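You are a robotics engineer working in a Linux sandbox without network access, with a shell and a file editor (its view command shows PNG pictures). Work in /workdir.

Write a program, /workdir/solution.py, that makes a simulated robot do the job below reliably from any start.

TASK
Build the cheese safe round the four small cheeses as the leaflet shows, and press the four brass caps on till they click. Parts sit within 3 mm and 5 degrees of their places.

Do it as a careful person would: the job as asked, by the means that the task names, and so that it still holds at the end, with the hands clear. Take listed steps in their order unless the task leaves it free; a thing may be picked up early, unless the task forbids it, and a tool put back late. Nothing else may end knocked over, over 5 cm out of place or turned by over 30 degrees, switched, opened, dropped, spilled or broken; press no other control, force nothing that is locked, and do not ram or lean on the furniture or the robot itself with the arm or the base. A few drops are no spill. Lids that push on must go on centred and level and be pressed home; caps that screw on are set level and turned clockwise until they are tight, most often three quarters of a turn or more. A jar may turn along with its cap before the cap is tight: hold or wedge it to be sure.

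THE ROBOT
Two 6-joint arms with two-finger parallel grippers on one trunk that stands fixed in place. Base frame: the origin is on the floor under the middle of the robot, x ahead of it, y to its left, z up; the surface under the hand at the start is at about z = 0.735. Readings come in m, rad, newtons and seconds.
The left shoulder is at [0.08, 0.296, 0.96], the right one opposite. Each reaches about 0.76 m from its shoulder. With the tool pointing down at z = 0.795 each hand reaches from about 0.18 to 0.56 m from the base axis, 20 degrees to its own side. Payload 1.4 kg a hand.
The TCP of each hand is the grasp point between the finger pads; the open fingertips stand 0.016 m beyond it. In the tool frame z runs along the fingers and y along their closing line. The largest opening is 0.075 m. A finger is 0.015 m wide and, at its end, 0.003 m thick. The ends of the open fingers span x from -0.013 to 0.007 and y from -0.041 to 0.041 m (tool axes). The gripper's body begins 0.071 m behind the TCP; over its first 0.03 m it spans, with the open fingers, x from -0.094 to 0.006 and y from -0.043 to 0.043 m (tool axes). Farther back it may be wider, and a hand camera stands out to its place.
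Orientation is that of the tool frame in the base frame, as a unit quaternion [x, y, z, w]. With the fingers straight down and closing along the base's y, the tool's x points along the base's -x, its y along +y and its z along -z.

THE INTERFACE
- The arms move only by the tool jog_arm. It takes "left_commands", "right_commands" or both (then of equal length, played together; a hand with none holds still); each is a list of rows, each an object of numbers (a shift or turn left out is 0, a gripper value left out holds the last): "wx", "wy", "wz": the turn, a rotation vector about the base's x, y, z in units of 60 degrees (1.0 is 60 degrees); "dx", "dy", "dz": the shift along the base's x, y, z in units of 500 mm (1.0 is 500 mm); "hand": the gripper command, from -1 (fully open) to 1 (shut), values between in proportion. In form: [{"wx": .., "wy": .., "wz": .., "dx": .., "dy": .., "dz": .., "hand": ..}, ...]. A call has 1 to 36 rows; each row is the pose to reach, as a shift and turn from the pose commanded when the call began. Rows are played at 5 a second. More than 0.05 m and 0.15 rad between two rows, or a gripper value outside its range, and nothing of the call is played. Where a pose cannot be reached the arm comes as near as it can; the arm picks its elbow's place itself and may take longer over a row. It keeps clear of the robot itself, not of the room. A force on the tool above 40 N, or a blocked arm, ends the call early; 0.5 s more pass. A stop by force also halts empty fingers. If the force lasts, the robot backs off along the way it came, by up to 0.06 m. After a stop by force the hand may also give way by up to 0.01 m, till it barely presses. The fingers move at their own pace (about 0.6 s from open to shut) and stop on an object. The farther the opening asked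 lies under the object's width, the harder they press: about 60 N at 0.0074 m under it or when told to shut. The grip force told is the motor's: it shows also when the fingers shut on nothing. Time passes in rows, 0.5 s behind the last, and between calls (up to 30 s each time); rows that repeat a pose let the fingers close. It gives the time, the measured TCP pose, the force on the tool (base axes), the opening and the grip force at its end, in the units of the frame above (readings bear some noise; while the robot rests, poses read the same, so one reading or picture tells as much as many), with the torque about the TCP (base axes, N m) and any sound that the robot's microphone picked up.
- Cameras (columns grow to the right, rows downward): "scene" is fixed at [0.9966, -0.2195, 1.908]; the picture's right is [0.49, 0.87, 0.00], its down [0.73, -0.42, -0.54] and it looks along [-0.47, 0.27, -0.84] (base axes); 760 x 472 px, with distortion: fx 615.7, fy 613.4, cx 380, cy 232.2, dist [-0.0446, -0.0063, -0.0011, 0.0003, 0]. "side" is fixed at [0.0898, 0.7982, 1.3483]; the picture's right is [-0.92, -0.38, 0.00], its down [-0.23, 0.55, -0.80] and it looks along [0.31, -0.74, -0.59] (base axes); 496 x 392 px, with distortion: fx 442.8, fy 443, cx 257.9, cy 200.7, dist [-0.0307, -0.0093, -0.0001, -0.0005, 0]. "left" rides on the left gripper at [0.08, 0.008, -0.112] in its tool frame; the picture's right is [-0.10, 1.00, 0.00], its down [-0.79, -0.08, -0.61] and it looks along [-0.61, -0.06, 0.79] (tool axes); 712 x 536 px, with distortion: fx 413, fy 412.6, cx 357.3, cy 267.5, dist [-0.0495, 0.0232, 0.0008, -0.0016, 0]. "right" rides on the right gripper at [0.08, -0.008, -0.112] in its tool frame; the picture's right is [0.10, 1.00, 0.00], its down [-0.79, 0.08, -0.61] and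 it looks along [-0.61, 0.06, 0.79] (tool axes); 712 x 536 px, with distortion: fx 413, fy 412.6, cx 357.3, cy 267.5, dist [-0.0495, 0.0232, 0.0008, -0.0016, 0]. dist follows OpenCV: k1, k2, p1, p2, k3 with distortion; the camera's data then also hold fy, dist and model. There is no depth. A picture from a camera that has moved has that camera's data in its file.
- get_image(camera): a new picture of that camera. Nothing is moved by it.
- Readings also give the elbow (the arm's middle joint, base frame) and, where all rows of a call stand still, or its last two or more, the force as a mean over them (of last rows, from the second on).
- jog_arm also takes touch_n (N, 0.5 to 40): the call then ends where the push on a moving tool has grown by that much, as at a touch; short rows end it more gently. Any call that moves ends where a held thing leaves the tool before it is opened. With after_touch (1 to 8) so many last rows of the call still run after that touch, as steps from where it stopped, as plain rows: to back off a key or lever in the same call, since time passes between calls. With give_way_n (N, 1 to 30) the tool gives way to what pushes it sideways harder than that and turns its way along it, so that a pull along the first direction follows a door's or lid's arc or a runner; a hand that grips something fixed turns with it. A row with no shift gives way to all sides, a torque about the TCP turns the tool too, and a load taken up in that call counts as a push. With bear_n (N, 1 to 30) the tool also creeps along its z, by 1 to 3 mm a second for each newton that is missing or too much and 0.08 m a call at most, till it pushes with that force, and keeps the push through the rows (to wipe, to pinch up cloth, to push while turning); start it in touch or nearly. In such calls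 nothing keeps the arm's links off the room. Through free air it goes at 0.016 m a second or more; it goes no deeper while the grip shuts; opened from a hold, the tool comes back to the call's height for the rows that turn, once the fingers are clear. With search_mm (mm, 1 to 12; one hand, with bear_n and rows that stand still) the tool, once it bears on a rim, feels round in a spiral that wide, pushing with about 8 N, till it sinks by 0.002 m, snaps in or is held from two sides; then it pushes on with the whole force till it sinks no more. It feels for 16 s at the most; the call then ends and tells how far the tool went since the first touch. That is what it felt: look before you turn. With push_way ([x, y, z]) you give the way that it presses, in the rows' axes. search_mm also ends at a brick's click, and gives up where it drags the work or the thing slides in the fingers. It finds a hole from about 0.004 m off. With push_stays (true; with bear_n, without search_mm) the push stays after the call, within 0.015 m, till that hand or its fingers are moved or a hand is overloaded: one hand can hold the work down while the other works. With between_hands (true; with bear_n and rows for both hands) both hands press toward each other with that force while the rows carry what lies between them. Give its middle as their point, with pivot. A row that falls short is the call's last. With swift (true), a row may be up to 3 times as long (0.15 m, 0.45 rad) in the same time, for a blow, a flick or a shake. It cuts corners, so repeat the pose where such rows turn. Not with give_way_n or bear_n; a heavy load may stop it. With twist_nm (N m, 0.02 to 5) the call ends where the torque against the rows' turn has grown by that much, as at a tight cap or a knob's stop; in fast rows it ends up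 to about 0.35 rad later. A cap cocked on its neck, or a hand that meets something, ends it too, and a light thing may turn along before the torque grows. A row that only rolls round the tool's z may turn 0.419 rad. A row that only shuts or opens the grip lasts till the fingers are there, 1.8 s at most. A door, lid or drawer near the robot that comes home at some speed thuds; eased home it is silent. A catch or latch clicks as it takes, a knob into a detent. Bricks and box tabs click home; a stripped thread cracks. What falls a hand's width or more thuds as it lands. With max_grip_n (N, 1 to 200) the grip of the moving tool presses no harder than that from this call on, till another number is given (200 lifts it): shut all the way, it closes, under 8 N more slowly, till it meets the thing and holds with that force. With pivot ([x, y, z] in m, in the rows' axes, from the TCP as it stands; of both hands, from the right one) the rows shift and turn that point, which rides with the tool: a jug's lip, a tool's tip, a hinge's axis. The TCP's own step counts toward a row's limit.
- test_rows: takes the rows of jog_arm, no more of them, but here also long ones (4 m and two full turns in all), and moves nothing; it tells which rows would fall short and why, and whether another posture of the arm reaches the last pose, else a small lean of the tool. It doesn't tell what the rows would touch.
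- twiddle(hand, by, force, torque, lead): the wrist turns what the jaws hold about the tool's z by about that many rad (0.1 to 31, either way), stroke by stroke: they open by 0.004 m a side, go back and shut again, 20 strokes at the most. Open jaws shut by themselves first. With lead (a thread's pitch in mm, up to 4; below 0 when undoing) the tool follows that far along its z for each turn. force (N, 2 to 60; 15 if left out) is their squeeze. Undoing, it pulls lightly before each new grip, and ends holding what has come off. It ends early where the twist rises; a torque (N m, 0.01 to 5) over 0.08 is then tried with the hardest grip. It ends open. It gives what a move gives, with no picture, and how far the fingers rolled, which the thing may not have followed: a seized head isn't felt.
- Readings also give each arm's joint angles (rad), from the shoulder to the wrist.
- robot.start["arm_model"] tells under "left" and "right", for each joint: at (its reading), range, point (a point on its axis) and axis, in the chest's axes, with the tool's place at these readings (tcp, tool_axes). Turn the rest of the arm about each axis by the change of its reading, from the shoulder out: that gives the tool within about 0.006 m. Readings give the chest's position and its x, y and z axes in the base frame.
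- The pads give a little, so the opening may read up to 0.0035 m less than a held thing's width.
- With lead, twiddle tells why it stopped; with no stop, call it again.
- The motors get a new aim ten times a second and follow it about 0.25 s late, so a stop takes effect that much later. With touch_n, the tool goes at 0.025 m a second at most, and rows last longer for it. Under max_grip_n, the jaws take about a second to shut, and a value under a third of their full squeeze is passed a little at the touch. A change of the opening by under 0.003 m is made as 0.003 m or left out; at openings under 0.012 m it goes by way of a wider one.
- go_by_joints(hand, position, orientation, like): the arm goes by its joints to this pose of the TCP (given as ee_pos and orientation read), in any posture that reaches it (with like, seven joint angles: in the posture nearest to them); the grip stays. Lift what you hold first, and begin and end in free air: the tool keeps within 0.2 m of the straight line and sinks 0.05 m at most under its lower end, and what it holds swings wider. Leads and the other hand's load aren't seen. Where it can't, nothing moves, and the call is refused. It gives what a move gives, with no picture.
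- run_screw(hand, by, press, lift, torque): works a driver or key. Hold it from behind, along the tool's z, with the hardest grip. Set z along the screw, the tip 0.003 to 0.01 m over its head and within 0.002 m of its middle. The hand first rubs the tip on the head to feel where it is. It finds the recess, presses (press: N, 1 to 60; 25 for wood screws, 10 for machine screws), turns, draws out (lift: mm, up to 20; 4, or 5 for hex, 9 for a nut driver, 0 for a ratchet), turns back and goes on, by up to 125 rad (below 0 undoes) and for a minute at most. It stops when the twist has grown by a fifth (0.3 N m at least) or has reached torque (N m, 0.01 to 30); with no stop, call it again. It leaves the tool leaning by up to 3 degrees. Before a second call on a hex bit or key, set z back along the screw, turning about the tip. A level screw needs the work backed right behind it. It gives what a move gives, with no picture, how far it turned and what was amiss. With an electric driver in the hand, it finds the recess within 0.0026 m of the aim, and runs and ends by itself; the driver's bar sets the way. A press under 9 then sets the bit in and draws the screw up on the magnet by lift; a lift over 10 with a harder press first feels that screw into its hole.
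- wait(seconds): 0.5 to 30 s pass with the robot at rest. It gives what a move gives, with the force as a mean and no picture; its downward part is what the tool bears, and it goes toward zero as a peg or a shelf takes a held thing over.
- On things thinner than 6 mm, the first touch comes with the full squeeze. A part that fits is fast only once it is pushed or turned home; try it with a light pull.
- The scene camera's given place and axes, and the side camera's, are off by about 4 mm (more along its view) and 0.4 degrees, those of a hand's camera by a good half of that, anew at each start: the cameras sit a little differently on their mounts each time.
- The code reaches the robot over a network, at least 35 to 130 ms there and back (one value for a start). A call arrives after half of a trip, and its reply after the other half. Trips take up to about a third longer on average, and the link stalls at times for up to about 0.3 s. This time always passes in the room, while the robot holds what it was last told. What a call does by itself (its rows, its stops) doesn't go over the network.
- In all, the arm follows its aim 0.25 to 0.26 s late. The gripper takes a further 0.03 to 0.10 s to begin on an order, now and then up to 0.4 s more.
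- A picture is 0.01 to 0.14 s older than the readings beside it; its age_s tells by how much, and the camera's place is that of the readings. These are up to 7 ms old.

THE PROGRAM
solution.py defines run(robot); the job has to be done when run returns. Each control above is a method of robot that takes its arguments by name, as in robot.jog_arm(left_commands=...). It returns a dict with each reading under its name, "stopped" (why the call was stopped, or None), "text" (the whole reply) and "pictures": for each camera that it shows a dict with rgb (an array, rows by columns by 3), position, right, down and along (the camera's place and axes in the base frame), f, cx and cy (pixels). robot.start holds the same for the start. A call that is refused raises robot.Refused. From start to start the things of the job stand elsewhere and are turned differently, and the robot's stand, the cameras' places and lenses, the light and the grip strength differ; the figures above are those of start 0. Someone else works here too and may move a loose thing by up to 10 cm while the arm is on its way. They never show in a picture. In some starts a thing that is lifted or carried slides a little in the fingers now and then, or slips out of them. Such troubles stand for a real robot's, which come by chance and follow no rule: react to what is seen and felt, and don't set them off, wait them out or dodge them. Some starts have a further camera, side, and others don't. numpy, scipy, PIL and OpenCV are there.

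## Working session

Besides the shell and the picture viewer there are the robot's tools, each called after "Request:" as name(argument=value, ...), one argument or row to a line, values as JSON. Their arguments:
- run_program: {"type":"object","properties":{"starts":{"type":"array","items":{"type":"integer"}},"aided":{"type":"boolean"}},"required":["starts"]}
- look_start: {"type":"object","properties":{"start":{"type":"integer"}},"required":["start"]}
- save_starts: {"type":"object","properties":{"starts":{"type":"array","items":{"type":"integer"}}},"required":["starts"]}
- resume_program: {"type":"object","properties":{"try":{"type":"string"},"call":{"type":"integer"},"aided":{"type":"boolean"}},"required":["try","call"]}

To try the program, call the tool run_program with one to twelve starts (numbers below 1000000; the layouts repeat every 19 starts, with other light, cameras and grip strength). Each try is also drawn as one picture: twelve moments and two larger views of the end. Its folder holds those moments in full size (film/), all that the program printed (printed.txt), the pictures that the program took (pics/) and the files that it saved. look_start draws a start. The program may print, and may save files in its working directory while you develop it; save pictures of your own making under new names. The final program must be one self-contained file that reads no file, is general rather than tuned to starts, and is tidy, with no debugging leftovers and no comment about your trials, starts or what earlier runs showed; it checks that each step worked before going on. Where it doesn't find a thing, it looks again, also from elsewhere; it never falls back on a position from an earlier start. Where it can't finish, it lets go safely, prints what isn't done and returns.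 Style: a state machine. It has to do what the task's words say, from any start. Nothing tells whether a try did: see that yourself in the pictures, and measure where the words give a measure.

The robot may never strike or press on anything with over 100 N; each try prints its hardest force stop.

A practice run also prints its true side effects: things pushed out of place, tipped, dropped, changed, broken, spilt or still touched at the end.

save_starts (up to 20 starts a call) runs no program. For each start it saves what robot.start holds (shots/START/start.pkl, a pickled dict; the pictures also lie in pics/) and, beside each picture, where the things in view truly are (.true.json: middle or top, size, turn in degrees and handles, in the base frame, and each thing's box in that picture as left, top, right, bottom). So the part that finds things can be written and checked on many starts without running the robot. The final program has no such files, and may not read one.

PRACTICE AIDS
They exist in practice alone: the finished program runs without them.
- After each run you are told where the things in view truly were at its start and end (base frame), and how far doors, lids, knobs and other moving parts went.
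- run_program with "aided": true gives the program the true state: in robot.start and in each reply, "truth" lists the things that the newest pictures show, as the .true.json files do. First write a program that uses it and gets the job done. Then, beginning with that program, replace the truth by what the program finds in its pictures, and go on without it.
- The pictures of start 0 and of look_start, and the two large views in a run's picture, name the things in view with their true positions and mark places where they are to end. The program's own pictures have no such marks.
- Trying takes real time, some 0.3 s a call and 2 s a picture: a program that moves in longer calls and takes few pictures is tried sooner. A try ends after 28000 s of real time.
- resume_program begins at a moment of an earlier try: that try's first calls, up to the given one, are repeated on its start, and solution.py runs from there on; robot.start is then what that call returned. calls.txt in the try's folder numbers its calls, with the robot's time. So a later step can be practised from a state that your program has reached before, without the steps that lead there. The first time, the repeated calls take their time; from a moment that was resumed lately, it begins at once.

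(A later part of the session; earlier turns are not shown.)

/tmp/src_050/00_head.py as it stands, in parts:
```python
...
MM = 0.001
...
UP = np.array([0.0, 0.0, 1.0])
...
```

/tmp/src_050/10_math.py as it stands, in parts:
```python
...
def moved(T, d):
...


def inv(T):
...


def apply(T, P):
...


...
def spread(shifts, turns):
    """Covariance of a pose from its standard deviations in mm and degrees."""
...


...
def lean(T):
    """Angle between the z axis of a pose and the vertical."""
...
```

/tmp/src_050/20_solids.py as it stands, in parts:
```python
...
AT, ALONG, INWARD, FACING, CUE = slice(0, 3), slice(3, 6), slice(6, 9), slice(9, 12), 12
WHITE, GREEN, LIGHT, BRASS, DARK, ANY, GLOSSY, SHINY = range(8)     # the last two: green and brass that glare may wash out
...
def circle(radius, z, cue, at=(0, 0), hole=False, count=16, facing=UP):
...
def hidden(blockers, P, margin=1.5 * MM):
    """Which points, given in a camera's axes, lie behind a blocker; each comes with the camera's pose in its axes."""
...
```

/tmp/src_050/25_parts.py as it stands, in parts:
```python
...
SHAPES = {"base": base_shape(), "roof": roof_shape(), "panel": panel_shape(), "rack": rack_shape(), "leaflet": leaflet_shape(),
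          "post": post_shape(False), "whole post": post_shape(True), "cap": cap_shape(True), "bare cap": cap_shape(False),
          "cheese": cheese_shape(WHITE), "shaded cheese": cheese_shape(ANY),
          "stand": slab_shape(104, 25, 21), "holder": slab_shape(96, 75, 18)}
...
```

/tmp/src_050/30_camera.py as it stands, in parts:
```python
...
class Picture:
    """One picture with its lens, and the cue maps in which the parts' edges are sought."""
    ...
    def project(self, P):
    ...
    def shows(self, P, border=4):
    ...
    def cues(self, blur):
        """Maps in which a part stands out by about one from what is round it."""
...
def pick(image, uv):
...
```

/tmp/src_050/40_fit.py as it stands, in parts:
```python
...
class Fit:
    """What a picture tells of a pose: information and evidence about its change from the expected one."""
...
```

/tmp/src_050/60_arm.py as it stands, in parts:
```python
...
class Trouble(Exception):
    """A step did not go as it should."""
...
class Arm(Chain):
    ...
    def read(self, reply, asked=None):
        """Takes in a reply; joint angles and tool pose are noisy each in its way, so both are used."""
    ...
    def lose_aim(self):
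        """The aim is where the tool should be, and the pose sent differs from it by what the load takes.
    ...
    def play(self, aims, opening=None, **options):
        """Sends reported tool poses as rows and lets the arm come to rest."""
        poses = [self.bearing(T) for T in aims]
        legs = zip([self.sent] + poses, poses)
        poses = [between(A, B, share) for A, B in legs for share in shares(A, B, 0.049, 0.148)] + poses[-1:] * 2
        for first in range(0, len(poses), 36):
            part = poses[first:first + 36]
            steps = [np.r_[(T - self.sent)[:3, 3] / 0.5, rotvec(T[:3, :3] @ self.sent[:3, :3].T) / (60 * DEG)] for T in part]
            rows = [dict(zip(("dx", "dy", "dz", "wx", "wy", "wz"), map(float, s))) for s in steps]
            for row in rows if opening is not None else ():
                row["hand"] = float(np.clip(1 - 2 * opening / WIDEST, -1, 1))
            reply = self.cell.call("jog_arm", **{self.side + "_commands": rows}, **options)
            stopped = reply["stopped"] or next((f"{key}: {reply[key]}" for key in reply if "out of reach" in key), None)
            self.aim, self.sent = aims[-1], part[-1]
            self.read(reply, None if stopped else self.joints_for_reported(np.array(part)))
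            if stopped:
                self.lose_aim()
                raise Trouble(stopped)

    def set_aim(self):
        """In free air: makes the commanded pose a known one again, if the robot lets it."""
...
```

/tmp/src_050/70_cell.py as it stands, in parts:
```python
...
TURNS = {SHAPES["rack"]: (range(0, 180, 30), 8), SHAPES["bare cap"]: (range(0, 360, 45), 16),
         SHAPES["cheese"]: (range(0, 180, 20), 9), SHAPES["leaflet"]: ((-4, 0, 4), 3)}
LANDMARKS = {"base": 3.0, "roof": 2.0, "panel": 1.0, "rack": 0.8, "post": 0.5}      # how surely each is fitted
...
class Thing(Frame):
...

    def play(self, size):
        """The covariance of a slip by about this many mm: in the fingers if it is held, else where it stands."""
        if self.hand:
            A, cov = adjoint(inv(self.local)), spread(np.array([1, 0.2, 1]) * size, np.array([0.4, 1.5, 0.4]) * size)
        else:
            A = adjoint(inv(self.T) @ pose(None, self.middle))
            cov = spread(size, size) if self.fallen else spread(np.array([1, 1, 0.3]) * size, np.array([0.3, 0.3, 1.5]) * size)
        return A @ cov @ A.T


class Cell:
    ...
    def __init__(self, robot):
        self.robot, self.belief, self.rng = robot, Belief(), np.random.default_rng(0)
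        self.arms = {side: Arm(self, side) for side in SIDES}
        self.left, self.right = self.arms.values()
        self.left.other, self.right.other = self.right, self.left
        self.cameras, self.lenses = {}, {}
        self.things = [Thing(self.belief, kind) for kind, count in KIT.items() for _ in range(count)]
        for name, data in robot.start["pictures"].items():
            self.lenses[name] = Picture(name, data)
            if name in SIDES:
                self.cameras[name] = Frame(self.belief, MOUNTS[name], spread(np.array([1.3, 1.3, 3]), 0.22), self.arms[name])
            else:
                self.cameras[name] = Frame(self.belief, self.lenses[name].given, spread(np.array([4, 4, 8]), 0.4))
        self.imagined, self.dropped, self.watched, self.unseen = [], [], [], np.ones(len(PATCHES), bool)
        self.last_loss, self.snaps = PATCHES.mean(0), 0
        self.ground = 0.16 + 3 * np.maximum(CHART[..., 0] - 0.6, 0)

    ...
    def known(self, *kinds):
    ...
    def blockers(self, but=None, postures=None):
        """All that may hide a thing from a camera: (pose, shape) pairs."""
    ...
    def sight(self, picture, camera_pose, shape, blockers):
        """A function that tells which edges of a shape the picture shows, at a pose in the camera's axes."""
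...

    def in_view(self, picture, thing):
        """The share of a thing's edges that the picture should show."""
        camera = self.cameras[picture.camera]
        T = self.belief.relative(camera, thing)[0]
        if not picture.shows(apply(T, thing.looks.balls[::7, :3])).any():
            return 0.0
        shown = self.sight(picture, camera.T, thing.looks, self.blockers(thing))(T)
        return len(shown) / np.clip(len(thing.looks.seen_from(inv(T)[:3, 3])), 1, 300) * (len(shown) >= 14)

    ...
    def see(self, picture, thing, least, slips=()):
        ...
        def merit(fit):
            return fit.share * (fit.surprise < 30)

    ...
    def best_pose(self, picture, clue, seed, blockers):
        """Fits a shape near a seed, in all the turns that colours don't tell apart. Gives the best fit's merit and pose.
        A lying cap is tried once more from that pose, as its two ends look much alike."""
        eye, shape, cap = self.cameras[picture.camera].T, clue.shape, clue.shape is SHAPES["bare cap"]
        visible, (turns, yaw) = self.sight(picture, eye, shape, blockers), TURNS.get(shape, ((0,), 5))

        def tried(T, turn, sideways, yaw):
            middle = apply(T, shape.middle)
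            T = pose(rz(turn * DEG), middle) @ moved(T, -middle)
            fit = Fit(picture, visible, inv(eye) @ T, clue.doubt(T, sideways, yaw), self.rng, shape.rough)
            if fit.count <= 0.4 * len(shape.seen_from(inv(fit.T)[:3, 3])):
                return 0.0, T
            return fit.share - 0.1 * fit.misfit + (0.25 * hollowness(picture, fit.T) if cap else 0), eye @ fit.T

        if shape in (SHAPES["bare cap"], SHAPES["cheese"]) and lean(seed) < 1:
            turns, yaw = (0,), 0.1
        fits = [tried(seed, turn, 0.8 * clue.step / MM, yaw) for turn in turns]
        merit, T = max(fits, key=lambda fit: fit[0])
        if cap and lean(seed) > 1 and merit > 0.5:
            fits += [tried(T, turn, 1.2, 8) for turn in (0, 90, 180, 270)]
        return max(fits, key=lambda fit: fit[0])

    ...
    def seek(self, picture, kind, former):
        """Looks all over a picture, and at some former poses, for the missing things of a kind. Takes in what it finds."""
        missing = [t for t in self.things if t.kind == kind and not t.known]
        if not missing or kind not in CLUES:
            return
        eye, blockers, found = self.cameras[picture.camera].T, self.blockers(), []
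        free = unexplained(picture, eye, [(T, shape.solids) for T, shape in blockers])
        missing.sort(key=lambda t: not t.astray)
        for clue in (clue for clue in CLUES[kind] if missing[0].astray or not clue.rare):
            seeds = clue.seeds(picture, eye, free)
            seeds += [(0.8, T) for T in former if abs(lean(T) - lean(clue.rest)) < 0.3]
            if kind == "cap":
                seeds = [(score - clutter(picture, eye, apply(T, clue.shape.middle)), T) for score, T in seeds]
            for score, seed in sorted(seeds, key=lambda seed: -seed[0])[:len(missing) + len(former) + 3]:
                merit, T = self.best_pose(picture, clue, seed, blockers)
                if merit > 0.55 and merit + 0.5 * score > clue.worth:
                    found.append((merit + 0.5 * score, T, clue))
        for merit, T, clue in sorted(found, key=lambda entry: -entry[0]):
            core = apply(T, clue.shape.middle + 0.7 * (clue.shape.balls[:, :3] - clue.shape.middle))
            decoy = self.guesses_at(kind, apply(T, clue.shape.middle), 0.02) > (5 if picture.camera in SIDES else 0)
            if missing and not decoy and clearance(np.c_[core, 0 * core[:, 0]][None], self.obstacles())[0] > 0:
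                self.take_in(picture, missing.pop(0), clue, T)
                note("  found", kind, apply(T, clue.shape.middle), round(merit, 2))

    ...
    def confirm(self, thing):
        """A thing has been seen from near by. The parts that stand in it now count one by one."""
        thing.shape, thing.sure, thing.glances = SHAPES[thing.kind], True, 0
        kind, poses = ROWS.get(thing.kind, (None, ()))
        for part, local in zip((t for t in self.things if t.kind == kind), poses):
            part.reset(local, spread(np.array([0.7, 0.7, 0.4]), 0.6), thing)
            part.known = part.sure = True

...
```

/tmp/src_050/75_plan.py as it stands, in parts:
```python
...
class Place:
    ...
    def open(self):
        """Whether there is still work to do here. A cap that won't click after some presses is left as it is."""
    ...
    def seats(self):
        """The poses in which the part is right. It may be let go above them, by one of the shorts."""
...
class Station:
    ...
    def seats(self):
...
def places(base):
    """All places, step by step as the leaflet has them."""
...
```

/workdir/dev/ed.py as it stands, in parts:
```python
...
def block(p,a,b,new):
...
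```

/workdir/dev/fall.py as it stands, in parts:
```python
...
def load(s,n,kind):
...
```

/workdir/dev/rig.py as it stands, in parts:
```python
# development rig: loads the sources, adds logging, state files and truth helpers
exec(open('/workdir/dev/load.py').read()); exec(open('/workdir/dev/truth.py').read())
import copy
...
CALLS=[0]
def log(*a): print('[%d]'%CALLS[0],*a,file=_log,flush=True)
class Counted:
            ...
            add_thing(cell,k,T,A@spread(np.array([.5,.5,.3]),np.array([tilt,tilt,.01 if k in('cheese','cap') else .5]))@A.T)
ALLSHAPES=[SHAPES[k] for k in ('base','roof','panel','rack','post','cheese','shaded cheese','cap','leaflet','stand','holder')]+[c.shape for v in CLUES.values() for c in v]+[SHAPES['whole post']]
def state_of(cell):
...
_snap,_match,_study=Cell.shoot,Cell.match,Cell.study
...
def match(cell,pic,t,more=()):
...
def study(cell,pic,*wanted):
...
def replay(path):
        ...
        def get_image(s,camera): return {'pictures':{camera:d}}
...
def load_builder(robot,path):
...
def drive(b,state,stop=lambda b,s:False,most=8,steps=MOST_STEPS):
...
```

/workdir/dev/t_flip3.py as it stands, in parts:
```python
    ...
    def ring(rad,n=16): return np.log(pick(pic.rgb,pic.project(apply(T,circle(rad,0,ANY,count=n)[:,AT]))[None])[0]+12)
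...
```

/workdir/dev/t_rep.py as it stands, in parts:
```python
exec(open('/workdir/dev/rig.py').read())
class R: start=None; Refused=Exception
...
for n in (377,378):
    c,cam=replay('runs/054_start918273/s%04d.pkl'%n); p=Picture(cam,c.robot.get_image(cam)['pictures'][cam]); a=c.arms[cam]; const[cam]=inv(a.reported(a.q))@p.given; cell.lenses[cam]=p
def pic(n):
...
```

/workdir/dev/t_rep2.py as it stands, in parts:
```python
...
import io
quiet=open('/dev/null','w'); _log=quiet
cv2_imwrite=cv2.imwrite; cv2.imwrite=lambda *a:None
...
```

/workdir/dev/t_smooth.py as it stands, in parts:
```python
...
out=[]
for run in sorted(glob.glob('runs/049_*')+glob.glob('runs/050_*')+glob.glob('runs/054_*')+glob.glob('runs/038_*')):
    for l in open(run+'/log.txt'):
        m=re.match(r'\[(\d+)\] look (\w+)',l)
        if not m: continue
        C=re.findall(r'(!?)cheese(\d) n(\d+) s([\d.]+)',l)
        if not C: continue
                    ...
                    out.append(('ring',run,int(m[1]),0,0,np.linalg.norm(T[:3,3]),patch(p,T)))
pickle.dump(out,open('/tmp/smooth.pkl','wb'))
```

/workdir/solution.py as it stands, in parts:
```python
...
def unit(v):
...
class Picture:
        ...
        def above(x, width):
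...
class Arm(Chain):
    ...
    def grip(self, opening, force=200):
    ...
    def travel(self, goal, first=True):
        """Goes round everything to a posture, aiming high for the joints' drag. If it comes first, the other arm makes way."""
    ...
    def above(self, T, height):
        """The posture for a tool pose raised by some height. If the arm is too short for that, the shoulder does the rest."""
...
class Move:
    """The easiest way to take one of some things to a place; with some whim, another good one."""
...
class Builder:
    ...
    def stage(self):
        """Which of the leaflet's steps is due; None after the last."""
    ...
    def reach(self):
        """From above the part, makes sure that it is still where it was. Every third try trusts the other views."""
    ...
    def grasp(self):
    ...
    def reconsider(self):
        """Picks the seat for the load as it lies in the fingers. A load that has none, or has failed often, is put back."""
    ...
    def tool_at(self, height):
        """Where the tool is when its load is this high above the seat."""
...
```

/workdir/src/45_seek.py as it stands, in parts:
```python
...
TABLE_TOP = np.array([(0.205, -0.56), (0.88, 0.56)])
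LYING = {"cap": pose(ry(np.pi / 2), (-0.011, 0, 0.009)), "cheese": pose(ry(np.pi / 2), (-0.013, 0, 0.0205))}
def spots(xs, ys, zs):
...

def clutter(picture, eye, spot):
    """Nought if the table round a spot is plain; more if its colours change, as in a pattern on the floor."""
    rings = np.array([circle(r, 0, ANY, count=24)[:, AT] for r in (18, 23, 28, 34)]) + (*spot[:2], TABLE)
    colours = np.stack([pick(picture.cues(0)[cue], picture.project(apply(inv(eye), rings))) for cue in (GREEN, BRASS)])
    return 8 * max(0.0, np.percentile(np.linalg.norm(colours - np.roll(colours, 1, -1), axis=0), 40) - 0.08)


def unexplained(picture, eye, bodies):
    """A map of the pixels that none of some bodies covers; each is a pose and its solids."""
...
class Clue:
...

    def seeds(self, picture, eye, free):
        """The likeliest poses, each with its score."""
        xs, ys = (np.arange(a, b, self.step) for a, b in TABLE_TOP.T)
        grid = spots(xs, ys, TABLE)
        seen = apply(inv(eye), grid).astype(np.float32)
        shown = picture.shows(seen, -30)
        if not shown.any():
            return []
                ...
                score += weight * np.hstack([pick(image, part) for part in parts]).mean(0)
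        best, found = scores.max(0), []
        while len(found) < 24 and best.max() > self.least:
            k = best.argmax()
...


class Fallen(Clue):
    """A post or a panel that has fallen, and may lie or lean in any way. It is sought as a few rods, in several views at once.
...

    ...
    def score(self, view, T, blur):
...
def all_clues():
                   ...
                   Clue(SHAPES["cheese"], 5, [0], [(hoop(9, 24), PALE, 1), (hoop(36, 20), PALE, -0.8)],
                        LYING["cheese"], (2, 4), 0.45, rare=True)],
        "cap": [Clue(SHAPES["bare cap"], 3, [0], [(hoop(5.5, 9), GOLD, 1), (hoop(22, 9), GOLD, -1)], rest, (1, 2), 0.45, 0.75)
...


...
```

```bash
cd /workdir; cp -r src dev/src_051; cat dev/ed.py; sed -n 140,319p src/75_plan.py
```

```text
def sub(p,*pairs):
    p='/workdir/src/'+p if '/' not in p else p
    s=open(p).read()
    for a,b in pairs:
        assert s.count(a)==1,(p,a,s.count(a)); s=s.replace(a,b)
    open(p,'w').write(s)
def block(p,a,b,new):
    p='/workdir/src/'+p if '/' not in p else p
    s=open(p).read(); i=s.index(a); j=len(s) if b is None else s.index(b,i+1); open(p,'w').write(s[:i]+new+s[j:])
def lying_cheese_grips(tilts):
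    """Across a cheese that lies on its side. Either face may become its top."""
    for yaw, tilt, flip in itertools.product((0, np.pi), tilts, (np.eye(4), pose(rx(np.pi), (0, 0, 0.026)))):
        grip = inv(LYING["cheese"]) @ tool_pose((0, 0, 0.0205), yaw, tilt * DEG) @ shift(0, 0, -0.011)
        yield grip, flip @ grip, (tilt / 60) ** 2


def turning_grips():
    """For a post that lies and only has to be turned round on the table."""
    for (grip, _, cost), roll in itertools.product(upright_grips(1, ALONG_POST, range(50, 131, 20)), about_z(2)):
        yield grip @ roll, grip @ roll, cost - (lean(grip @ pose(DOWN)) / 45 / DEG) ** 2 + 4 * grip[2, 2] ** 2


def raking_grips():
    """For a thing at the origin: the fingers lie over it, and their tips reach down beyond it."""
    tips = hand_balls(12)[hand_balls(12)[:, 2] > 0.012]
    for tilt, roll, short in itertools.product(range(20, 73, 4), range(-90, 91, 30), (0, 0.01, 0.02)):
        T = tool_pose((0, 0, 0), 0, tilt * DEG) @ pose(rz(roll * DEG))
        ends = placed(T, tips)
        low = ends[ends[:, 2] < ends[:, 2].min() + 0.005]
        way = 0.02 - short - low[:, 0].mean(), -low[:, 1].mean(), 0.008 + short / 5 - low[:, 2].min()
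        for grip in about_z(24) @ moved(T, way):
            yield grip, grip, (tilt / 40) ** 2 + abs(roll) / 120 + short / 0.004


def along_panel(xs):
    return [(x, 107, abs(x) / 30) for x in xs]


ALONG_POST = [(x, z, abs(z - 85) / 60 - x / 14) for x in (0, -7) for z in range(40, 116, 15)]
HANDLING = {
    "rack": Handling(14, 60, 10, 35, upright_grips(24, [(0, 38, 0), (0, 43, 0.4)], range(-20, 66, 7))),
    "cheese": Handling(40.5, 2, 8, 35, [*upright_grips(24, [(0, 24, 0)], range(-30, 55, 7)),
                                        *upright_grips(36, [(-6, 25, 1)], range(38, 55, 4))]),
    "lying cheese": Handling(40.5, 2, 8, 35, lying_cheese_grips(range(-54, 55, 3))),
    "post": Handling(22, 60, 9, 40, [*upright_grips(4, [(0, 105, 0), (0, 90, 0)], range(-20, 81, 10)),
                                     *upright_grips(4, [(0, 72, 0.1), (0, 55, 0.4)], range(30, 81, 10))]),
    "panel": Handling(12, 60, 10, 35, upright_grips(2, along_panel(range(-40, 41, 20)), range(-30, 81, 10))),
    "roof": Handling(26, 60, 10, 35, upright_grips(24, [(0, 41, 0)], range(-20, 51, 10))),
    "cap": Handling(18, 60, 8, 35, upright_grips(24, [(0, 21, 0)], range(-20, 51, 10))),
    "lying cap": Handling(18, 60, 8, 35, lying_cap_grips((0, 180))),
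    "awkward cap": Handling(18, 7, 9, 35, lying_cap_grips([a + b for a in range(0, 360, 90) for b in range(-20, 21, 10)])),
    "fallen post": Handling(22, 60, 8, 45, upright_grips(4, ALONG_POST, range(-20, 91, 10))),
    "awkward post": Handling(22, 60, 8, 45, turning_grips()),
    "fallen panel": Handling(12, 60, 6, 45, [
        *upright_grips(2, along_panel(range(-45, 46, 15)), range(-60, 81, 10)),
        *upright_grips(2, [(-56, z, 1.5) for z in range(45, 106, 12)], range(20, 91, 10))]),
    "far cap": Handling(12, 60, 0, 35, raking_grips()),
}


def handling(kind, T, roughly=False):
    """How to grip a part that lies at T; roughly, if it only has to get to another spot on the table."""
    if kind in LYING and lean(T) > 1:
        return HANDLING["awkward cap" if roughly and kind == "cap" else "lying " + kind]
    if kind in FALLEN and lean(T) > 0.15:
        return HANDLING["awkward post" if roughly and kind == "post" else "fallen " + kind]
    return HANDLING[kind]


def awkwardness(arm, T, opening, ignore=(), need=1.5 * MM):
    """For tool poses: nought if easy, more near the joints' limits and near things, infinite if impossible."""
    q, spare = arm.joints_for(T, 2)
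    cost, ok = np.full(len(T), np.inf), spare > 0.05 * (need > 0)
    if ok.any():
        gap = arm.room(q[ok], opening, False, (arm.other, *ignore), 0.025)
        tight = (np.clip(0.01 - gap, 0, 1) / 0.007) ** 2 + (0.025 - gap) * 15
        cost[ok] = np.where(gap > need, tight, np.inf) + (np.clip(0.35 - spare[ok], 0, 1) / 0.2) ** 2 + 0.1 * q[ok, 4] ** 2
    return cost


def along(arm, T, ways, opening, ignore, cost, need=1.5 * MM):
    """The mean awkwardness of tool poses that are moved in each of some ways, added to a cost."""
    cost = np.zeros(T.shape[:-2]) + cost
    for way in ways:
        ok = np.isfinite(cost)
        if ok.any():
            cost[ok] += awkwardness(arm, moved(T, way)[ok], opening, ignore, need) / len(ways)
    return cost


def cost_to_take(arm, thing, how, T, ks=slice(None)):
    """For a part at each of the poses T, the cost of taking it with each grip."""
    T = T[..., None, :, :] @ how.grips[ks]
    return along(arm, T, (0, way_off(T) * (how.lift + 0.015), UP * how.lift * 0.7), how.wide, [thing], how.costs[ks])


def cost_to_put(arm, thing, how, place, holds, bias=0.0):
    """For each hold: the cost of the easiest seat, which one that is, and how far above it the hand lets go.
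    Before the thing is in the hand, there has to be some room to spare."""
    seats, (hover, need) = place.seats(), (0.006, -MM) if arm.held else (HOVER, 1.5 * MM)
    T, tilt = seats[:, None] @ holds, lean(seats[0] @ holds @ pose(DOWN))
    ways = UP * (place.entry + hover), UP * max(place.entry, place.shorts[-1])
    above = along(arm, T, ways, how.ajar, [thing], bias + 0.3 * tilt ** 2, need)
    cost = np.vstack([along(arm, T, [UP * short], how.ajar, [thing], above, need) + short / place.fall
                      for short in place.shorts])
    best = cost.argmin(0)
    return cost.min(0), best % len(seats), place.shorts[best // len(seats)]


def easiest(cost, count):
    return np.argsort(cost)[:min(count, np.isfinite(cost).sum())]


class Move:
    """The easiest way to take one of some things to a place; with some whim, another good one."""

    def __init__(self, cell, things, place, bias=0.0, whim=0.0):
        self.cost, self.place = np.inf, place
        for thing, arm in itertools.product(things, cell.arms.values()):
            how = handling(thing.kind, thing.T, isinstance(place, Station))
            take = cost_to_take(arm, thing, how, thing.T) + cell.rng.uniform(0, whim, len(how.grips))
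            ks = easiest(take, 100)
            if len(ks):
                put, turns, shorts = cost_to_put(arm, thing, how, place, how.holds[ks], bias)
                k = np.argmin(take[ks] + put)
                if take[ks[k]] + put[k] < self.cost:
                    self.cost, self.thing, self.arm, self.how = take[ks[k]] + put[k], thing, arm, how
                    self.grip, self.hold, self.turn, self.short = how.grips[ks[k]], how.holds[ks[k]], turns[k], shorts[k]

    def revise(self, places):
        """Picks a seat for the thing as it now lies in the fingers, rather the one that it had. Tells whether there is any."""
        options = []
        for place in (place for place in places if len(place.seats())):
            other = (np.arange(len(place.seats())) != self.turn) | (place is not self.place)
            put = cost_to_put(self.arm, self.thing, self.how, place, inv(self.thing.local)[None], 1.5 * other[:, None])
            options.append((*(each[0] for each in put), place))
        cost, *choice = min(options, key=lambda option: option[0], default=[np.inf])
        if np.isfinite(cost):
            self.turn, self.short, self.place = choice
        return bool(np.isfinite(cost))


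class Stroke:
    """The easiest way to rake a cap that no grip can take towards an arm's shoulder."""

    def __init__(self, cell, thing, whim):
        self.cost, self.place, self.thing, self.how = np.inf, None, thing, HANDLING["far cap"]
        T = moved(self.how.grips, (*thing.middle[:2], TABLE))
        ways = -T[:, :3, 2] * (1, 1, 0) / np.linalg.norm(T[:, :2, 2], axis=1)[:, None]
        for arm in cell.arms.values():
            homeward = ways @ unit((arm.root - thing.middle) * (1, 1, 0))
            cost = self.how.costs + 8 * (1 - homeward) + cell.rng.uniform(0, whim, len(T))
            cost = along(arm, T, (0, UP * 0.025, UP * 0.05), self.how.wide, [thing], cost)
            cost = along(arm, moved(T, STROKE * ways), (0, UP * 0.04), self.how.wide, [thing], cost)
            k = cost.argmin()
            if cost[k] < self.cost:
                self.cost, self.arm, self.grip, self.way = cost[k], arm, inv(thing.T) @ T[k], STROKE * ways[k]


def can_take(cell, thing):
    how = handling(thing.kind, thing.T, True)
    return min(cost_to_take(arm, thing, how, thing.T).min() for arm in cell.arms.values()) < 6


def free_poses(cell, thing, yard, rest=np.eye(4)):
    """Poses on some free spots of the yard, for a thing that rests in a certain way."""
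    obstacles, half = cell.obstacles([thing]), np.abs(rest[:2, :3] @ (thing.shape.high - thing.shape.low)) / 2
    free = yard[clearance(np.c_[yard + UP * 0.005, 0 * yard[:, 0]][:, None], obstacles, 0.2) > half.min() + 0.017]
    free = free[cell.rng.permutation(len(free))[:80 if thing.kind in FALLEN else 40]]
    centred = moved(rest, -apply(rest, thing.shape.middle) * (1, 1, 0))
    poses = (pose(None, free)[:, None] @ about_z(18) @ centred).reshape(-1, 4, 4)
    return poses[clearance(placed(poses, thing.shape.balls[::3]), obstacles) > 0.012] if len(poses) else poses


def detour(cell, thing, steps, yard):
    """The move to a free spot in the yard from which a thing gets best to a free place in the last of these steps."""
    rest = FALLEN[thing.kind].rest if thing.fallen else LYING[thing.kind] if lean(thing.T) > 1 else np.eye(4)
    poses = free_poses(cell, thing, yard, rest)
    how, onward = handling(thing.kind, rest), np.full(len(poses), np.inf)
    goals = [place for place in steps[-1] if not place.thing] + free_slots(cell, thing)
    for arm in cell.arms.values():
        with cell.when_filled(steps[:-1]):
            put = np.min([cost_to_put(arm, thing, how, goal, how.holds)[0] for goal in goals], 0)
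        ks = easiest(np.where((rest @ how.grips)[:, 2, 2] < -0.3, put + how.costs, np.inf), 14)
        with cell.when_filled(steps[:-1] if thing.fallen else steps):
            if len(ks):
                onward = np.minimum(onward, (cost_to_take(arm, thing, how, poses, ks) + put[ks]).min(1))
    best = easiest(onward, 60)
    return Move(cell, [thing] if len(best) else [], Station(poses[best]), onward[best, None])
```

```bash
cd /workdir; cat > /tmp/e1.py <<'EOF'
import sys; sys.path.insert(0,'/workdir/dev'); from ed import *
sub('60_arm.py',("""            if stopped:
                self.lose_aim()
                raise Trouble(stopped)
""","""            if stopped:
                self.lose_aim()
                self.other.lose_aim()
                raise Trouble(stopped)
"""),("""        At the start and after a stop, both are only guessed.\"\"\"""","""        At the start and after a stop of either arm, both are only guessed.\"\"\""""))
sub('45_seek.py',('''def clutter(picture, eye, spot):''','''def striped(picture, middles):
    """For points in the camera's axes: whether the patch round each is too uneven for a cheese, as the rack's slats are."""
    patch = spots(*[np.arange(-12, 13, 3) * MM] * 2, 0)
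    light = pick(picture.cues(0)[LIGHT], picture.project(middles.reshape(-1, 1, 3) + patch)).reshape(-1, 9, 9)
    steps = np.maximum(np.abs(np.diff(light, axis=1))[:, :, 1:], np.abs(np.diff(light, axis=2))[:, 1:])
    return np.percentile(steps, 70, axis=(1, 2)) > 0.8


def clutter(picture, eye, spot):'''),
('''    def seeds(self, picture, eye, free):
        """The likeliest poses, each with its score."""
        xs, ys = (np.arange(a, b, self.step) for a, b in TABLE_TOP.T)
''','''    def seeds(self, picture, eye, blockers):
        """The likeliest poses, each with its score."""
        free = unexplained(picture, eye, [(T, shape.solids) for T, shape in blockers])
        xs, ys = (np.arange(a, b, self.step) for a, b in TABLE_TOP.T)
'''),
('''        best, found = scores.max(0), []
        while''','''        return self.peaks(grid, scores)

    def peaks(self, grid, scores):
        """The best poses that lie apart, from the scores for each yaw at some spots."""
        best, found = scores.max(0), []
        while'''),
('''class Fallen(Clue):''','''class Perched(Clue):
    """A cheese that has come down on the base or the rack. It is sought as an even blob that stands out all round."""

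    def __init__(self, rest):
        super().__init__(SHAPES["shaded cheese"], 4, [0], (), moved(rest, UP * 0.032), (3, 8), worth=0.95, rare=True)

    def seeds(self, picture, eye, blockers):
        below = (SHAPES["base"], SHAPES["rack"])
        free = unexplained(picture, eye, [(T, shape.solids) for T, shape in blockers if shape not in below])
        base = next(T for T, shape in blockers if shape is below[0])
        grid = apply(base, spots(*[np.arange(-0.084, 0.085, self.step)] * 2, 0))
        middles = apply(inv(eye), grid + UP * apply(self.rest, self.shape.middle)[2])
        inner, outer = (picture.project(middles[:, None] + circle(r, 0, ANY, count=16)[:, AT]) for r in (12, 28))
        step = np.linalg.norm(np.log((pick(picture.rgb, inner) + 12) / (pick(picture.rgb, outer) + 12)), axis=-1)
        fit_for_it = picture.shows(middles, 20) & ~striped(picture, middles)
        return self.peaks(grid, (np.minimum(step / 0.4, 1).mean(1) * pick(free, inner).mean(1) * fit_for_it)[None])


class Fallen(Clue):'''),
('''                        LYING["cheese"], (2, 4), 0.45, rare=True)],''','''                        LYING["cheese"], (2, 4), 0.45, rare=True), Perched(np.eye(4)), Perched(LYING["cheese"])],'''))
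sub('70_cell.py',('''SHAPES["cheese"]: (range(0, 180, 20), 9), SHAPES["leaflet"]: ((-4, 0, 4), 3)}''','''SHAPES["cheese"]: (range(0, 180, 20), 9), SHAPES["shaded cheese"]: (range(0, 180, 20), 9),
         SHAPES["leaflet"]: ((-4, 0, 4), 3)}'''),
('''    def play(self, size):
        """The cov''','''    def may_be(self, picture, T):
        """Whether a picture allows it at T in the camera's axes. The outline alone doesn't tell a cheese from an empty ring."""
        return bool(self.kind != "cheese" or self.hand or not striped(picture, apply(T, self.shape.middle))[0])

    def play(self, size):
        """The cov'''),
('''            return fit.share * (fit.surprise < 30)''','''            return fit.share * (fit.surprise < 30) * thing.may_be(picture, fit.T)'''),
('''        if shape in (SHAPES["bare cap"], SHAPES["cheese"]) and lean(seed) < 1:''','''        if shape in (SHAPES["bare cap"], SHAPES["cheese"], SHAPES["shaded cheese"]) and lean(seed) < 1:'''),
('''        free = unexplained(picture, eye, [(T, shape.solids) for T, shape in blockers])
        missing.sort''','''        missing.sort'''),
('clue.seeds(picture, eye, free)','clue.seeds(picture, eye, blockers)'),
('''                if merit > 0.55 and merit + 0.5 * score > clue.worth:''','''                if merit > 0.55 and merit + 0.5 * score > clue.worth and missing[0].may_be(picture, inv(eye) @ T):'''),
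('''        thing.shape, thing.sure, thing.glances = SHAPES[thing.kind], True, 0
''','''        thing.shape, thing.sure, thing.glances = thing.shape if thing.kind == "cheese" else SHAPES[thing.kind], True, 0
'''))
EOF
python3 /tmp/e1.py
cat > dev/t_str.py <<'EOF'
exec(open('/workdir/dev/rig.py').read())
out=pickle.load(open('/tmp/smooth.pkl','rb')); res={}
def val(picture,m):
    patch = spots(*[np.arange(-12, 13, 3) * MM] * 2, 0)
    light = pick(picture.cues(0)[LIGHT], picture.project(m.reshape(-1, 1, 3) + patch)).reshape(-1, 9, 9)
    steps = np.maximum(np.abs(np.diff(light, axis=1))[:, :, 1:], np.abs(np.diff(light, axis=2))[:, 1:])
    return np.percentile(steps, 70, axis=(1, 2))[0]
for run,n in sorted({(o[1],o[2]) for o in out if o[0]=='ring' or o[3] and not o[4]}):
    cell,cam=replay(run+'/s%04d.pkl'%n); p=Picture(cam,cell.robot.get_image(cam)['pictures'][cam]); eye=cell.cameras[cam].T
    for t in cell.known('cheese'):
        if not t.hand and t.sure and cell.in_view(p,t)>.15 and np.linalg.norm(t.middle-eye[:3,3])<.5:
            f=_match(cell,p,t)
            if f.share>.55: res.setdefault('cheese',[]).append((val(p,apply(f.T,t.shape.middle)),run,n,cell.in_view(p,t),t.home))
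    if cell.known('rack')[0].home:
        base=cell.known('base')[0]; PL=places(base); PL[0][0].thing=cell.known('rack')[0]
        for pl in PL[1]:
            S=pl.seats()[0]
            if any(np.linalg.norm(u.middle-apply(S,(0,0,.013)))<.03 for u in cell.known('cheese')): continue
            sh=SHAPES['shaded cheese']; f=Fit(p,cell.sight(p,eye,sh,cell.blockers()),inv(eye)@S,spread(2,2),cell.rng,sh.rough)
            if f.share>.55 and f.count>=14: res.setdefault('ring',[]).append((val(p,apply(f.T,sh.middle)),run,n,f.count,f.share))
for k,v in res.items():
    print(k,len(v),np.percentile([x[0] for x in v],(0,1,5,25,50,75,95,99,100))); print(*sorted(v,reverse=k=='cheese')[:10],sep='\n')
EOF
time python3 dev/t_str.py 2>&1 | sed 's/np.float..//g'
```

```text
cheese 1599 [0.01 0.06 0.1  0.18 0.34 0.59 1.25 1.86 3.09]
((3.094657), 'runs/049_start120', 144, (0.6379310344827587), True)
((3.0450673), 'runs/049_start120', 128, (0.39655172413793105), True)
((2.8561532), 'runs/049_start120', 132, (0.3275862068965517), True)
((2.8354115), 'runs/050_start135', 155, (0.3620689655172414), False)
((2.792019), 'runs/050_start141', 182, (0.7413793103448276), True)
((2.315848), 'runs/049_start129', 126, (0.3275862068965517), True)
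((2.3143795), 'runs/049_start129', 71, (0.5689655172413793), False)
((2.266523), 'runs/049_start115', 112, (0.25862068965517243), True)
((2.2308793), 'runs/049_start129', 126, (0.25862068965517243), True)
((2.0734491), 'runs/038_start60', 140, (0.29310344827586204), True)
ring 1269 [0.25 0.55 1.22 2.53 3.75 5.37 6.98 8.37 9.9 ]
((0.24753642), 'runs/038_start74', 100, 24, (0.9425207330362227))
((0.2967491), 'runs/050_start143', 66, 17, (0.6071367296920469))
((0.35769987), 'runs/049_start115', 73, 24, (0.6297455287266359))
((0.41194665), 'runs/038_start74', 144, 36, (0.5853428518452247))
((0.431657), 'runs/049_start114', 87, 22, (0.8345105074747133))
((0.46427172), 'runs/049_start127', 118, 15, (0.6850658877436497))
((0.46540123), 'runs/049_start115', 61, 18, (0.6349919073004741))
((0.46623856), 'runs/038_start60', 111, 28, (0.7227678256020383))
((0.47165486), 'runs/049_start115', 57, 30, (0.615392103349273))
((0.47508985), 'runs/049_start127', 133, 23, (0.8500992662249626))
real	1m42.520s
user	1m40.741s
sys	0m1.463s
```

```bash
cd /workdir; grep -n "def hidden" -A16 src/20_solids.py; cat > /tmp/e2.py <<'EOF'
import sys; sys.path.insert(0,'/workdir/dev'); from ed import *
block('45_seek.py','def striped(','def clutter(','''def unevenness(picture, middles, others=()):
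    """For points in the camera's axes: how the brightness varies round each, where some other bodies don't hide it.
    It is below 1 on a cheese, and above on the rack's slats or where too little shows."""
    P = middles.reshape(-1, 1, 3) + spots(*[np.arange(-12, 13, 3) * MM] * 2, 0)
    shown = picture.shows(P) & ~hidden(others, P.reshape(-1, 3)).reshape(P.shape[:2])
    light = np.where(shown, pick(picture.cues(0)[LIGHT], picture.project(P)), np.nan).reshape(-1, 9, 9)
    steps = np.maximum(np.abs(np.diff(light, axis=1))[:, :, 1:], np.abs(np.diff(light, axis=2))[:, 1:]).reshape(-1, 64)
    count = np.isfinite(steps).sum(1)
    return np.where(count > 15, np.sort(steps)[np.arange(len(steps)), (0.7 * count).astype(int)], np.inf)


''')
sub('45_seek.py',('''        fit_for_it = picture.shows(middles, 20) & ~striped(picture, middles)
        return self.peaks(grid, (np.minimum(step / 0.4, 1).mean(1) * pick(free, inner).mean(1) * fit_for_it)[None])''',
'''        even = picture.shows(middles, 20) & (unevenness(picture, middles) < 1)
        return self.peaks(grid, (np.minimum(step / 0.4, 1).mean(1) * pick(free, inner).mean(1) * even)[None])'''))
block('70_cell.py','    def may_be(','    def play(','')
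sub('70_cell.py',('''    def in_view(self, picture, thing):''','''    def allows(self, picture, thing, T):
        """Whether a thing may be at T in the camera's axes. By its outline alone, an empty ring would pass for a cheese."""
        if thing.kind != "cheese" or thing.hand:
            return True
        others = [(inv(other) @ self.cameras[picture.camera].T, shape) for other, shape in self.blockers(thing)]
        return bool(unevenness(picture, apply(T, thing.shape.middle), others)[0] < 1)

    def in_view(self, picture, thing):'''),
('thing.may_be(picture, fit.T)','self.allows(picture, thing, fit.T)'),
('missing[0].may_be(picture, inv(eye) @ T)','self.allows(picture, missing[0], inv(eye) @ T)'))
EOF
python3 /tmp/e2.py
python3 - <<'EOF'
s=open('/workdir/dev/t_str.py').read()
i=s.index('def val'); j=s.index('for run,n')
s=s[:i]+"def val(picture,m,t=None): return min(99,unevenness(picture,m,[(inv(o)@eye,s) for o,s in cell.blockers(t)])[0])\n"+s[j:]
s=s.replace("val(p,apply(f.T,t.shape.middle))","val(p,apply(f.T,t.shape.middle),t)")
s=s.replace("    print(k,len(v)","    print(k,'too hidden',sum(x[0]==99 for x in v)); v=[x for x in v if x[0]<99]\n    print(k,len(v)")
open('/workdir/dev/t_str.py','w').write(s)
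EOF
time python3 dev/t_str.py 2>&1 | sed 's/np.float..//g'
```

```text
156:def hidden(blockers, P, margin=1.5 * MM):
157-    """Which points, given in a camera's axes, lie behind a blocker; each comes with the camera's pose in its axes."""
158-    out = np.zeros(len(P), bool)
159-    rays, ranges = unit(P), np.linalg.norm(P, axis=1)
160-    for T, shape in blockers:
161-        middle = apply(inv(T), shape.middle)
162-        nearest = rays * np.clip(rays @ middle, 0, ranges)[:, None]
163-        near = ~out & (np.linalg.norm(nearest - middle, axis=1) < shape.radius + margin)
164-        if near.any():
165-            short = P[near] - rays[near] * 2.5 * margin
166-            grazes_eye = shape.hides(T[:3, 3], T[None, :3, 3], margin)[0]
167-            out[near] = shape.hides(T[:3, 3], apply(T, short), 0 if grazes_eye else margin)
168-    return out
cheese too hidden 201
cheese 1398 [0.01 0.07 0.1  0.19 0.32 0.48 0.88 1.18 1.4 ]
((1.3972311), 'runs/050_start135', 112, (0.27586206896551724), False)
((1.365427), 'runs/038_start59', 82, (0.41379310344827586), False)
((1.3532534), 'runs/050_start136', 72, (0.5), False)
((1.3257236), 'runs/050_start136', 69, (0.5), False)
((1.3185863), 'runs/049_start119', 155, (0.29310344827586204), True)
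((1.310379), 'runs/049_start115', 116, (0.43103448275862066), True)
((1.2898102), 'runs/049_start115', 112, (0.3620689655172414), True)
((1.2858658), 'runs/038_start60', 97, (0.41379310344827586), False)
((1.283989), 'runs/038_start59', 79, (0.5), False)
((1.2619591), 'runs/049_start129', 135, (0.4827586206896552), False)
ring too hidden 183
ring 1086 [0.38 1.16 1.71 2.84 4.13 5.57 6.97 8.08 9.1 ]
((0.38227272), 'runs/049_start127', 133, 23, (0.8500992662249626))
((0.6802654), 'runs/049_start118', 79, 40, (0.8139893887730658))
((0.84627914), 'runs/038_start74', 144, 36, (0.5853428518452247))
((0.9455681), 'runs/050_start140', 83, 58, (0.6643509204401286))
((0.96240425), 'runs/049_start118', 94, 45, (0.787236340786074))
((1.0206776), 'runs/038_start59', 75, 46, (0.7088222418675637))
((1.0946865), 'runs/050_start145', 65, 44, (0.8795592416060347))
((1.138895), 'runs/038_start64', 115, 30, (0.6825619123578447))
((1.146719), 'runs/049_start127', 105, 30, (0.5696642637688342))
((1.1469116), 'runs/050_start147', 76, 58, (0.5719368165096247))
real	1m51.074s
user	1m49.650s
sys	0m1.365s
```

```bash
cd /workdir; cat > dev/t_str2.py <<'EOF'
exec(open('/workdir/dev/rig.py').read())
import re
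_log=open('/dev/null','w'); cv2.imwrite=lambda *a:None
C_=collections.Counter()
for run in sorted(glob.glob('runs/049_*')+glob.glob('runs/050_*')+glob.glob('runs/054_*')+glob.glob('runs/038_*')):
    state=None
    for l in open(run+'/log.txt'):
        m=re.match(r'\[(\d+)\] == (\w+)',l)
        if m: state=m[2]
        m=re.match(r'\[(\d+)\] look (\w+)',l)
        if not m: continue
        C=re.findall(r'(!?)cheese(\d) n(\d+) s([\d.]+)',l)
        if not C or C[-1][0]: continue
        f=run+'/s%04d.pkl'%int(m[1])
        if not os.path.exists(f): continue
        cell,cam=replay(f); t=[t for t in cell.things if t.kind=='cheese'][int(C[-1][1])]
        if not t.known or t.hand: continue
        p=Picture(cam,cell.robot.get_image(cam)['pictures'][cam]); ok=cell.study(p,t).get(t); C_[state,ok]+=1
        if not ok:
            eye=cell.cameras[cam].T; print(run,m[1],state,cam,'view %.2f'%cell.in_view(p,t),unevenness(p,apply(inv(eye),t.middle),[(inv(o)@eye,s) for o,s in cell.blockers(t)]))
print(C_)
EOF
time python3 dev/t_str2.py 2>&1 | sed 's/np.float..//g' | tail -50
```

```text
runs/038_start59 121 inspect right view 0.69 [0.49]
runs/038_start60 162 grasp left view 0.47 [inf]
runs/049_start114 166 inspect right view 0.71 [inf]
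runs/049_start118 155 inspect right view 0.69 [inf]
runs/049_start118 178 grasp left view 0.39 [inf]
Counter({('inspect', True): 213, ('reach', True): 118, ('grasp', True): 110, ('inspect', False): 3, ('grasp', False): 2})
real	1m39.389s
user	1m37.522s
sys	0m1.971s
```

```bash
cd /workdir; grep -n "== \|TROUBLE\|move " runs/054_start918273/log.txt | sed -n 1,110p | cut -c1-150 | tr '\n' ';' | sed 's/;[0-9]*:/; /g'
```

```text
1:[0] == begin; [0] == overview; [10] == survey; [12] == survey; [14] == survey; [16] == survey; [16] == choose; [16] move cap left 4.3 [0.63 0.03 0.74] Station tilt 40 40 [ 0.41 -0.16  0.74] [-8.29  5.79 12.  ] 0.001; [16] == reach; [19] == grasp; [27] == reconsider; [27] == set_down; [29] TROUBLE stopped in row 6 (left hand): the held thing left the tool; the commanded pose is now the measured one; [29] == recover; [31] == survey; [33] == survey; [35] == survey; [35] == choose; [35] move rack right 0.4 [ 0.57 -0.14  0.73] Place tilt 22 22 [0.48 0.04 0.76] [ 0.  0. 38.] 0.0; [35] == reach; [38] == grasp; [44] TROUBLE stopped in row 7 (right hand): the held thing left the tool; the commanded pose is now the measured one; [44] == recover; [47] == survey; [49] == survey; [49] == choose; [49] move rack right 0.4 [ 0.58 -0.14  0.74] Place tilt 22 22 [0.48 0.04 0.76] [ 0.  0. 38.] 0.0; [49] == reach; [52] == grasp; [60] == reconsider; [60] == carry; [66] == tuck; [72] == press_home; [76] == release; [78] == inspect; [80] == choose; [80] move cheese left 0.7 [ 0.33 -0.06  0.74] Place tilt 22 19 [0.52 0.01 0.77] [ 0.  0. 24.] 0.0; [80] == reach; [84] == grasp; [92] == reconsider; [92] == carry; [98] == lower; [103] == press_home; [107] == release; [109] == inspect; [111] == choose; [111] move cheese left 0.4 [0.31 0.17 0.74] Place tilt 2 2 [0.51 0.07 0.77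] [ 0.  0. 24.] 0.0; [111] == reach; [114] == grasp; [120] == reconsider; [120] == carry; [127] == lower; [133] == press_home; [137] == release; [139] == inspect; [141] == choose; [141] move cheese left 0.4 [0.35 0.1  0.74] Place tilt 8 5 [0.45 0.07 0.77] [ 0.  0. 24.] 0.0; [141] == reach; [145] == grasp; [153] == reconsider; [153] == carry; [159] == lower; [166] == press_home; [170] TROUBLE the cheese did not go down; [170] == recover; [171] == reconsider; [171] == carry; [177] == lower; [181] == press_home; [185] == release; [187] == inspect; [189] == choose; [189] move cheese left 0.9 [0.45 0.17 0.74] Place tilt 24 9 [0.45 0.01 0.77] [ 0.  0. 24.] 0.0; [189] == reach; [193] == grasp; [199] == reconsider; [199] == carry; [206] == lower; [212] == press_home; [215] TROUBLE the cheese did not go down; [215] == recover; [216] == reconsider; [216] == carry; [221] == lower; [227] == press_home; [230] == release; [232] == inspect; [233] == choose; [233] move post left 1.2 [0.61 0.19 0.74] Place tilt 40 40 [ 0.55 -0.03  0.75] [  0.   0. 105.] 0.0; [233] == reach; [236] == grasp; [242] == reconsider; [242] == carry; [251] == tuck; [258] == press_home; [262] == release; [264] == inspect; [266] == choose; [266] move post left 0.8 [0.61 0.24 0.74] Place tilt 30 30 [ 0.41 -0.03  0.75] [  0.   0. 105.] 0.0; [266] == reach; [269] == grasp; [275] == reconsider; [275] == carry; [280] == tuck; [287] == press_home; [291] == release; [293] == inspect; [295] == choose; [295] move post left 0.8 [0.61 0.3  0.74] Place tilt 30 30 [0.41 0.11 0.75] [  0.   0. 105.] 0.0; [295] == reach;
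```

```bash
cd /workdir; cat > dev/x_drop.py <<'EOF'
exec(open('/workdir/dev/rig.py').read())
SEED,N=1,5
def run(robot):
    b,state=load_builder(robot,'054_start918273/b0199.pkl'); cell=b.cell; rng=np.random.default_rng(SEED)
    t=b.thing; place=b.move.place
    def truth():
        r=cell.robot.get_image(camera='scene'); return [(np.round(u['centre'],3).tolist(),u['tilt']) for u in r['truth'] if 'cheese' in u['name']]
    for k in range(N):
        if k:
            others=[p for p in b.steps[1] if p.thing]; place=others[rng.integers(len(others))]; t=place.thing
            b.move=m=Move(cell,[t],place); b.arm,b.thing,b.how=m.arm,t,m.how
            s=b.reach(); 
            if s!=b.grasp: print('no reach'); return
            b.grasp()
        b.reconsider(); arm=b.arm
        way=rng.normal(size=2); way=np.r_[unit(way)*rng.uniform(.012,.035),0]
        arm.travel(arm.above(moved(b.tool_at(0.035),way),0.015)); arm.grip(b.how.ajar); c0=CALLS[0]; b.resume=b.reconsider
        arm.grip(0.056)
        print('drop',k,way*1e3,truth()); log('DROP',k); b.retries=1; b.mishaps=0
        b.finish=lambda:None
        drive(b,b.recover,lambda b,s:b.stage()!=1 or CALLS[0]>c0+220,most=6)
        print('  ->',b.stage(),CALLS[0]-c0,'calls',truth())
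        if b.stage()==1: return
EOF
cp dev/x_drop.py solution.py
```

```text
(no output)
```

Request:
resume_program(
  try="054_start918273",
  call=199,
  aided=true,
)

```text
start 918273: the program crashed; ended at 394 s after 4 calls; force stops 0; side effects: none; picture: runs/057_start918273/film.png
truly, at the start (base frame, m): marble base middle [0.482, 0.047, 0.749], turned -90.0 degrees; grooved post middle [0.613, 0.35, 0.815], turned -93.0 degrees; grooved post middle [0.611, 0.298, 0.815], turned -93.0 degrees; grooved post middle [0.608, 0.246, 0.815], turned -93.0 degrees; grooved post middle [0.606, 0.194, 0.815], turned -93.0 degrees; slatted rack middle [0.571, -0.136, 0.759], turned -90.0 degrees; small round cheese middle [0.353, 0.105, 0.756], turned -151.0 degrees; small round cheese middle [0.44, 0.175, 0.748], turned -174.0 degrees; small round cheese middle [0.305, 0.174, 0.756], turned 83.0 degrees; small round cheese middle [0.33, -0.058, 0.756], turned 120.0 degrees; mesh panel middle [0.333, 0.287, 0.794], turned -90.0 degrees; mesh panel middle [0.383, 0.287, 0.794], turned -90.0 degrees; mesh panel middle [0.433, 0.287, 0.794], turned -90.0 degrees; mesh panel middle [0.483, 0.287, 0.794], turned -90.0 degrees; green roof middle [0.408, -0.308, 0.759], turned 89.0 degrees; brass acorn cap middle [0.36, -0.129, 0.744], turned 23.0 degrees
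truly, at the end (base frame, m): marble base middle [0.482, 0.047, 0.749], turned -90.0 degrees; grooved post middle [0.613, 0.35, 0.815], turned -93.0 degrees; grooved post middle [0.611, 0.298, 0.815], turned -93.0 degrees; grooved post middle [0.608, 0.246, 0.815], turned -93.0 degrees; grooved post middle [0.606, 0.194, 0.815], turned -93.0 degrees; slatted rack middle [0.482, 0.047, 0.781], turned -89.0 degrees; small round cheese middle [0.452, 0.075, 0.78], turned 179.0 degrees; small round cheese middle [0.451, 0.018, 0.78], turned 154.0 degrees; small round cheese middle [0.511, 0.078, 0.78], turned -123.0 degrees; small round cheese middle [0.512, 0.017, 0.78], turned 135.0 degrees; mesh panel middle [0.333, 0.287, 0.794], turned -90.0 degrees; mesh panel middle [0.383, 0.287, 0.794], turned -90.0 degrees; mesh panel middle [0.433, 0.287, 0.794], turned -90.0 degrees; mesh panel middle [0.483, 0.287, 0.794], turned -90.0 degrees; green roof middle [0.408, -0.308, 0.759], turned 89.0 degrees; brass acorn cap middle [0.36, -0.129, 0.744], turned 23.0 degrees
drop 0 [ 5.94 14.12  0.  ] [([0.452, 0.075, 0.78], 0), ([0.451, 0.018, 0.78], 0), ([0.511, 0.078, 0.78], 0), ([0.512, 0.017, 0.78], 0)]
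Traceback (most recent call last):
  File "solution.py", line 21, in run
    drive(b,b.recover,lambda b,s:b.stage()!=1 or CALLS[0]>c0+220,most=6)
    ~~~~~^^^^^^^^^^^^^^^^^^^^^^^^^^^^^^^^^^^^^^^^^^^^^^^^^^^^^^^^^^^^^^^
  File "<string>", line 114, in drive
  File "<string>", line 84, in save_builder
  File "<string>", line 50, in save
AttributeError: Can't get local object 'run.<locals>.<lambda>'
```

```bash
cd /workdir; cp dev/final_051.py solution.py; d=$(ls -d runs/057*); grep "== \|TROUBLE\|move \|DROP\|found\|again" $d/log.txt | cut -c1-110 | tr '\n' ';'
```

```text
[203] DROP 0;
```

```bash
cd /workdir; sed -i 's/        b.finish=lambda:None/        Builder.finish=lambda s:None/; s/way=rng.normal(size=2); way=np.r_\[unit(way)\*rng.uniform(.012,.035),0\]/out=unit((place.seats()[0]-place.carrier.thing.T)[:3,3]*(1,1,0)); way=rz(rng.uniform(-1.5,1.5))@out*rng.uniform(.012,.035)/' dev/x_drop.py; cp dev/x_drop.py solution.py
```

```text
(no output)
```

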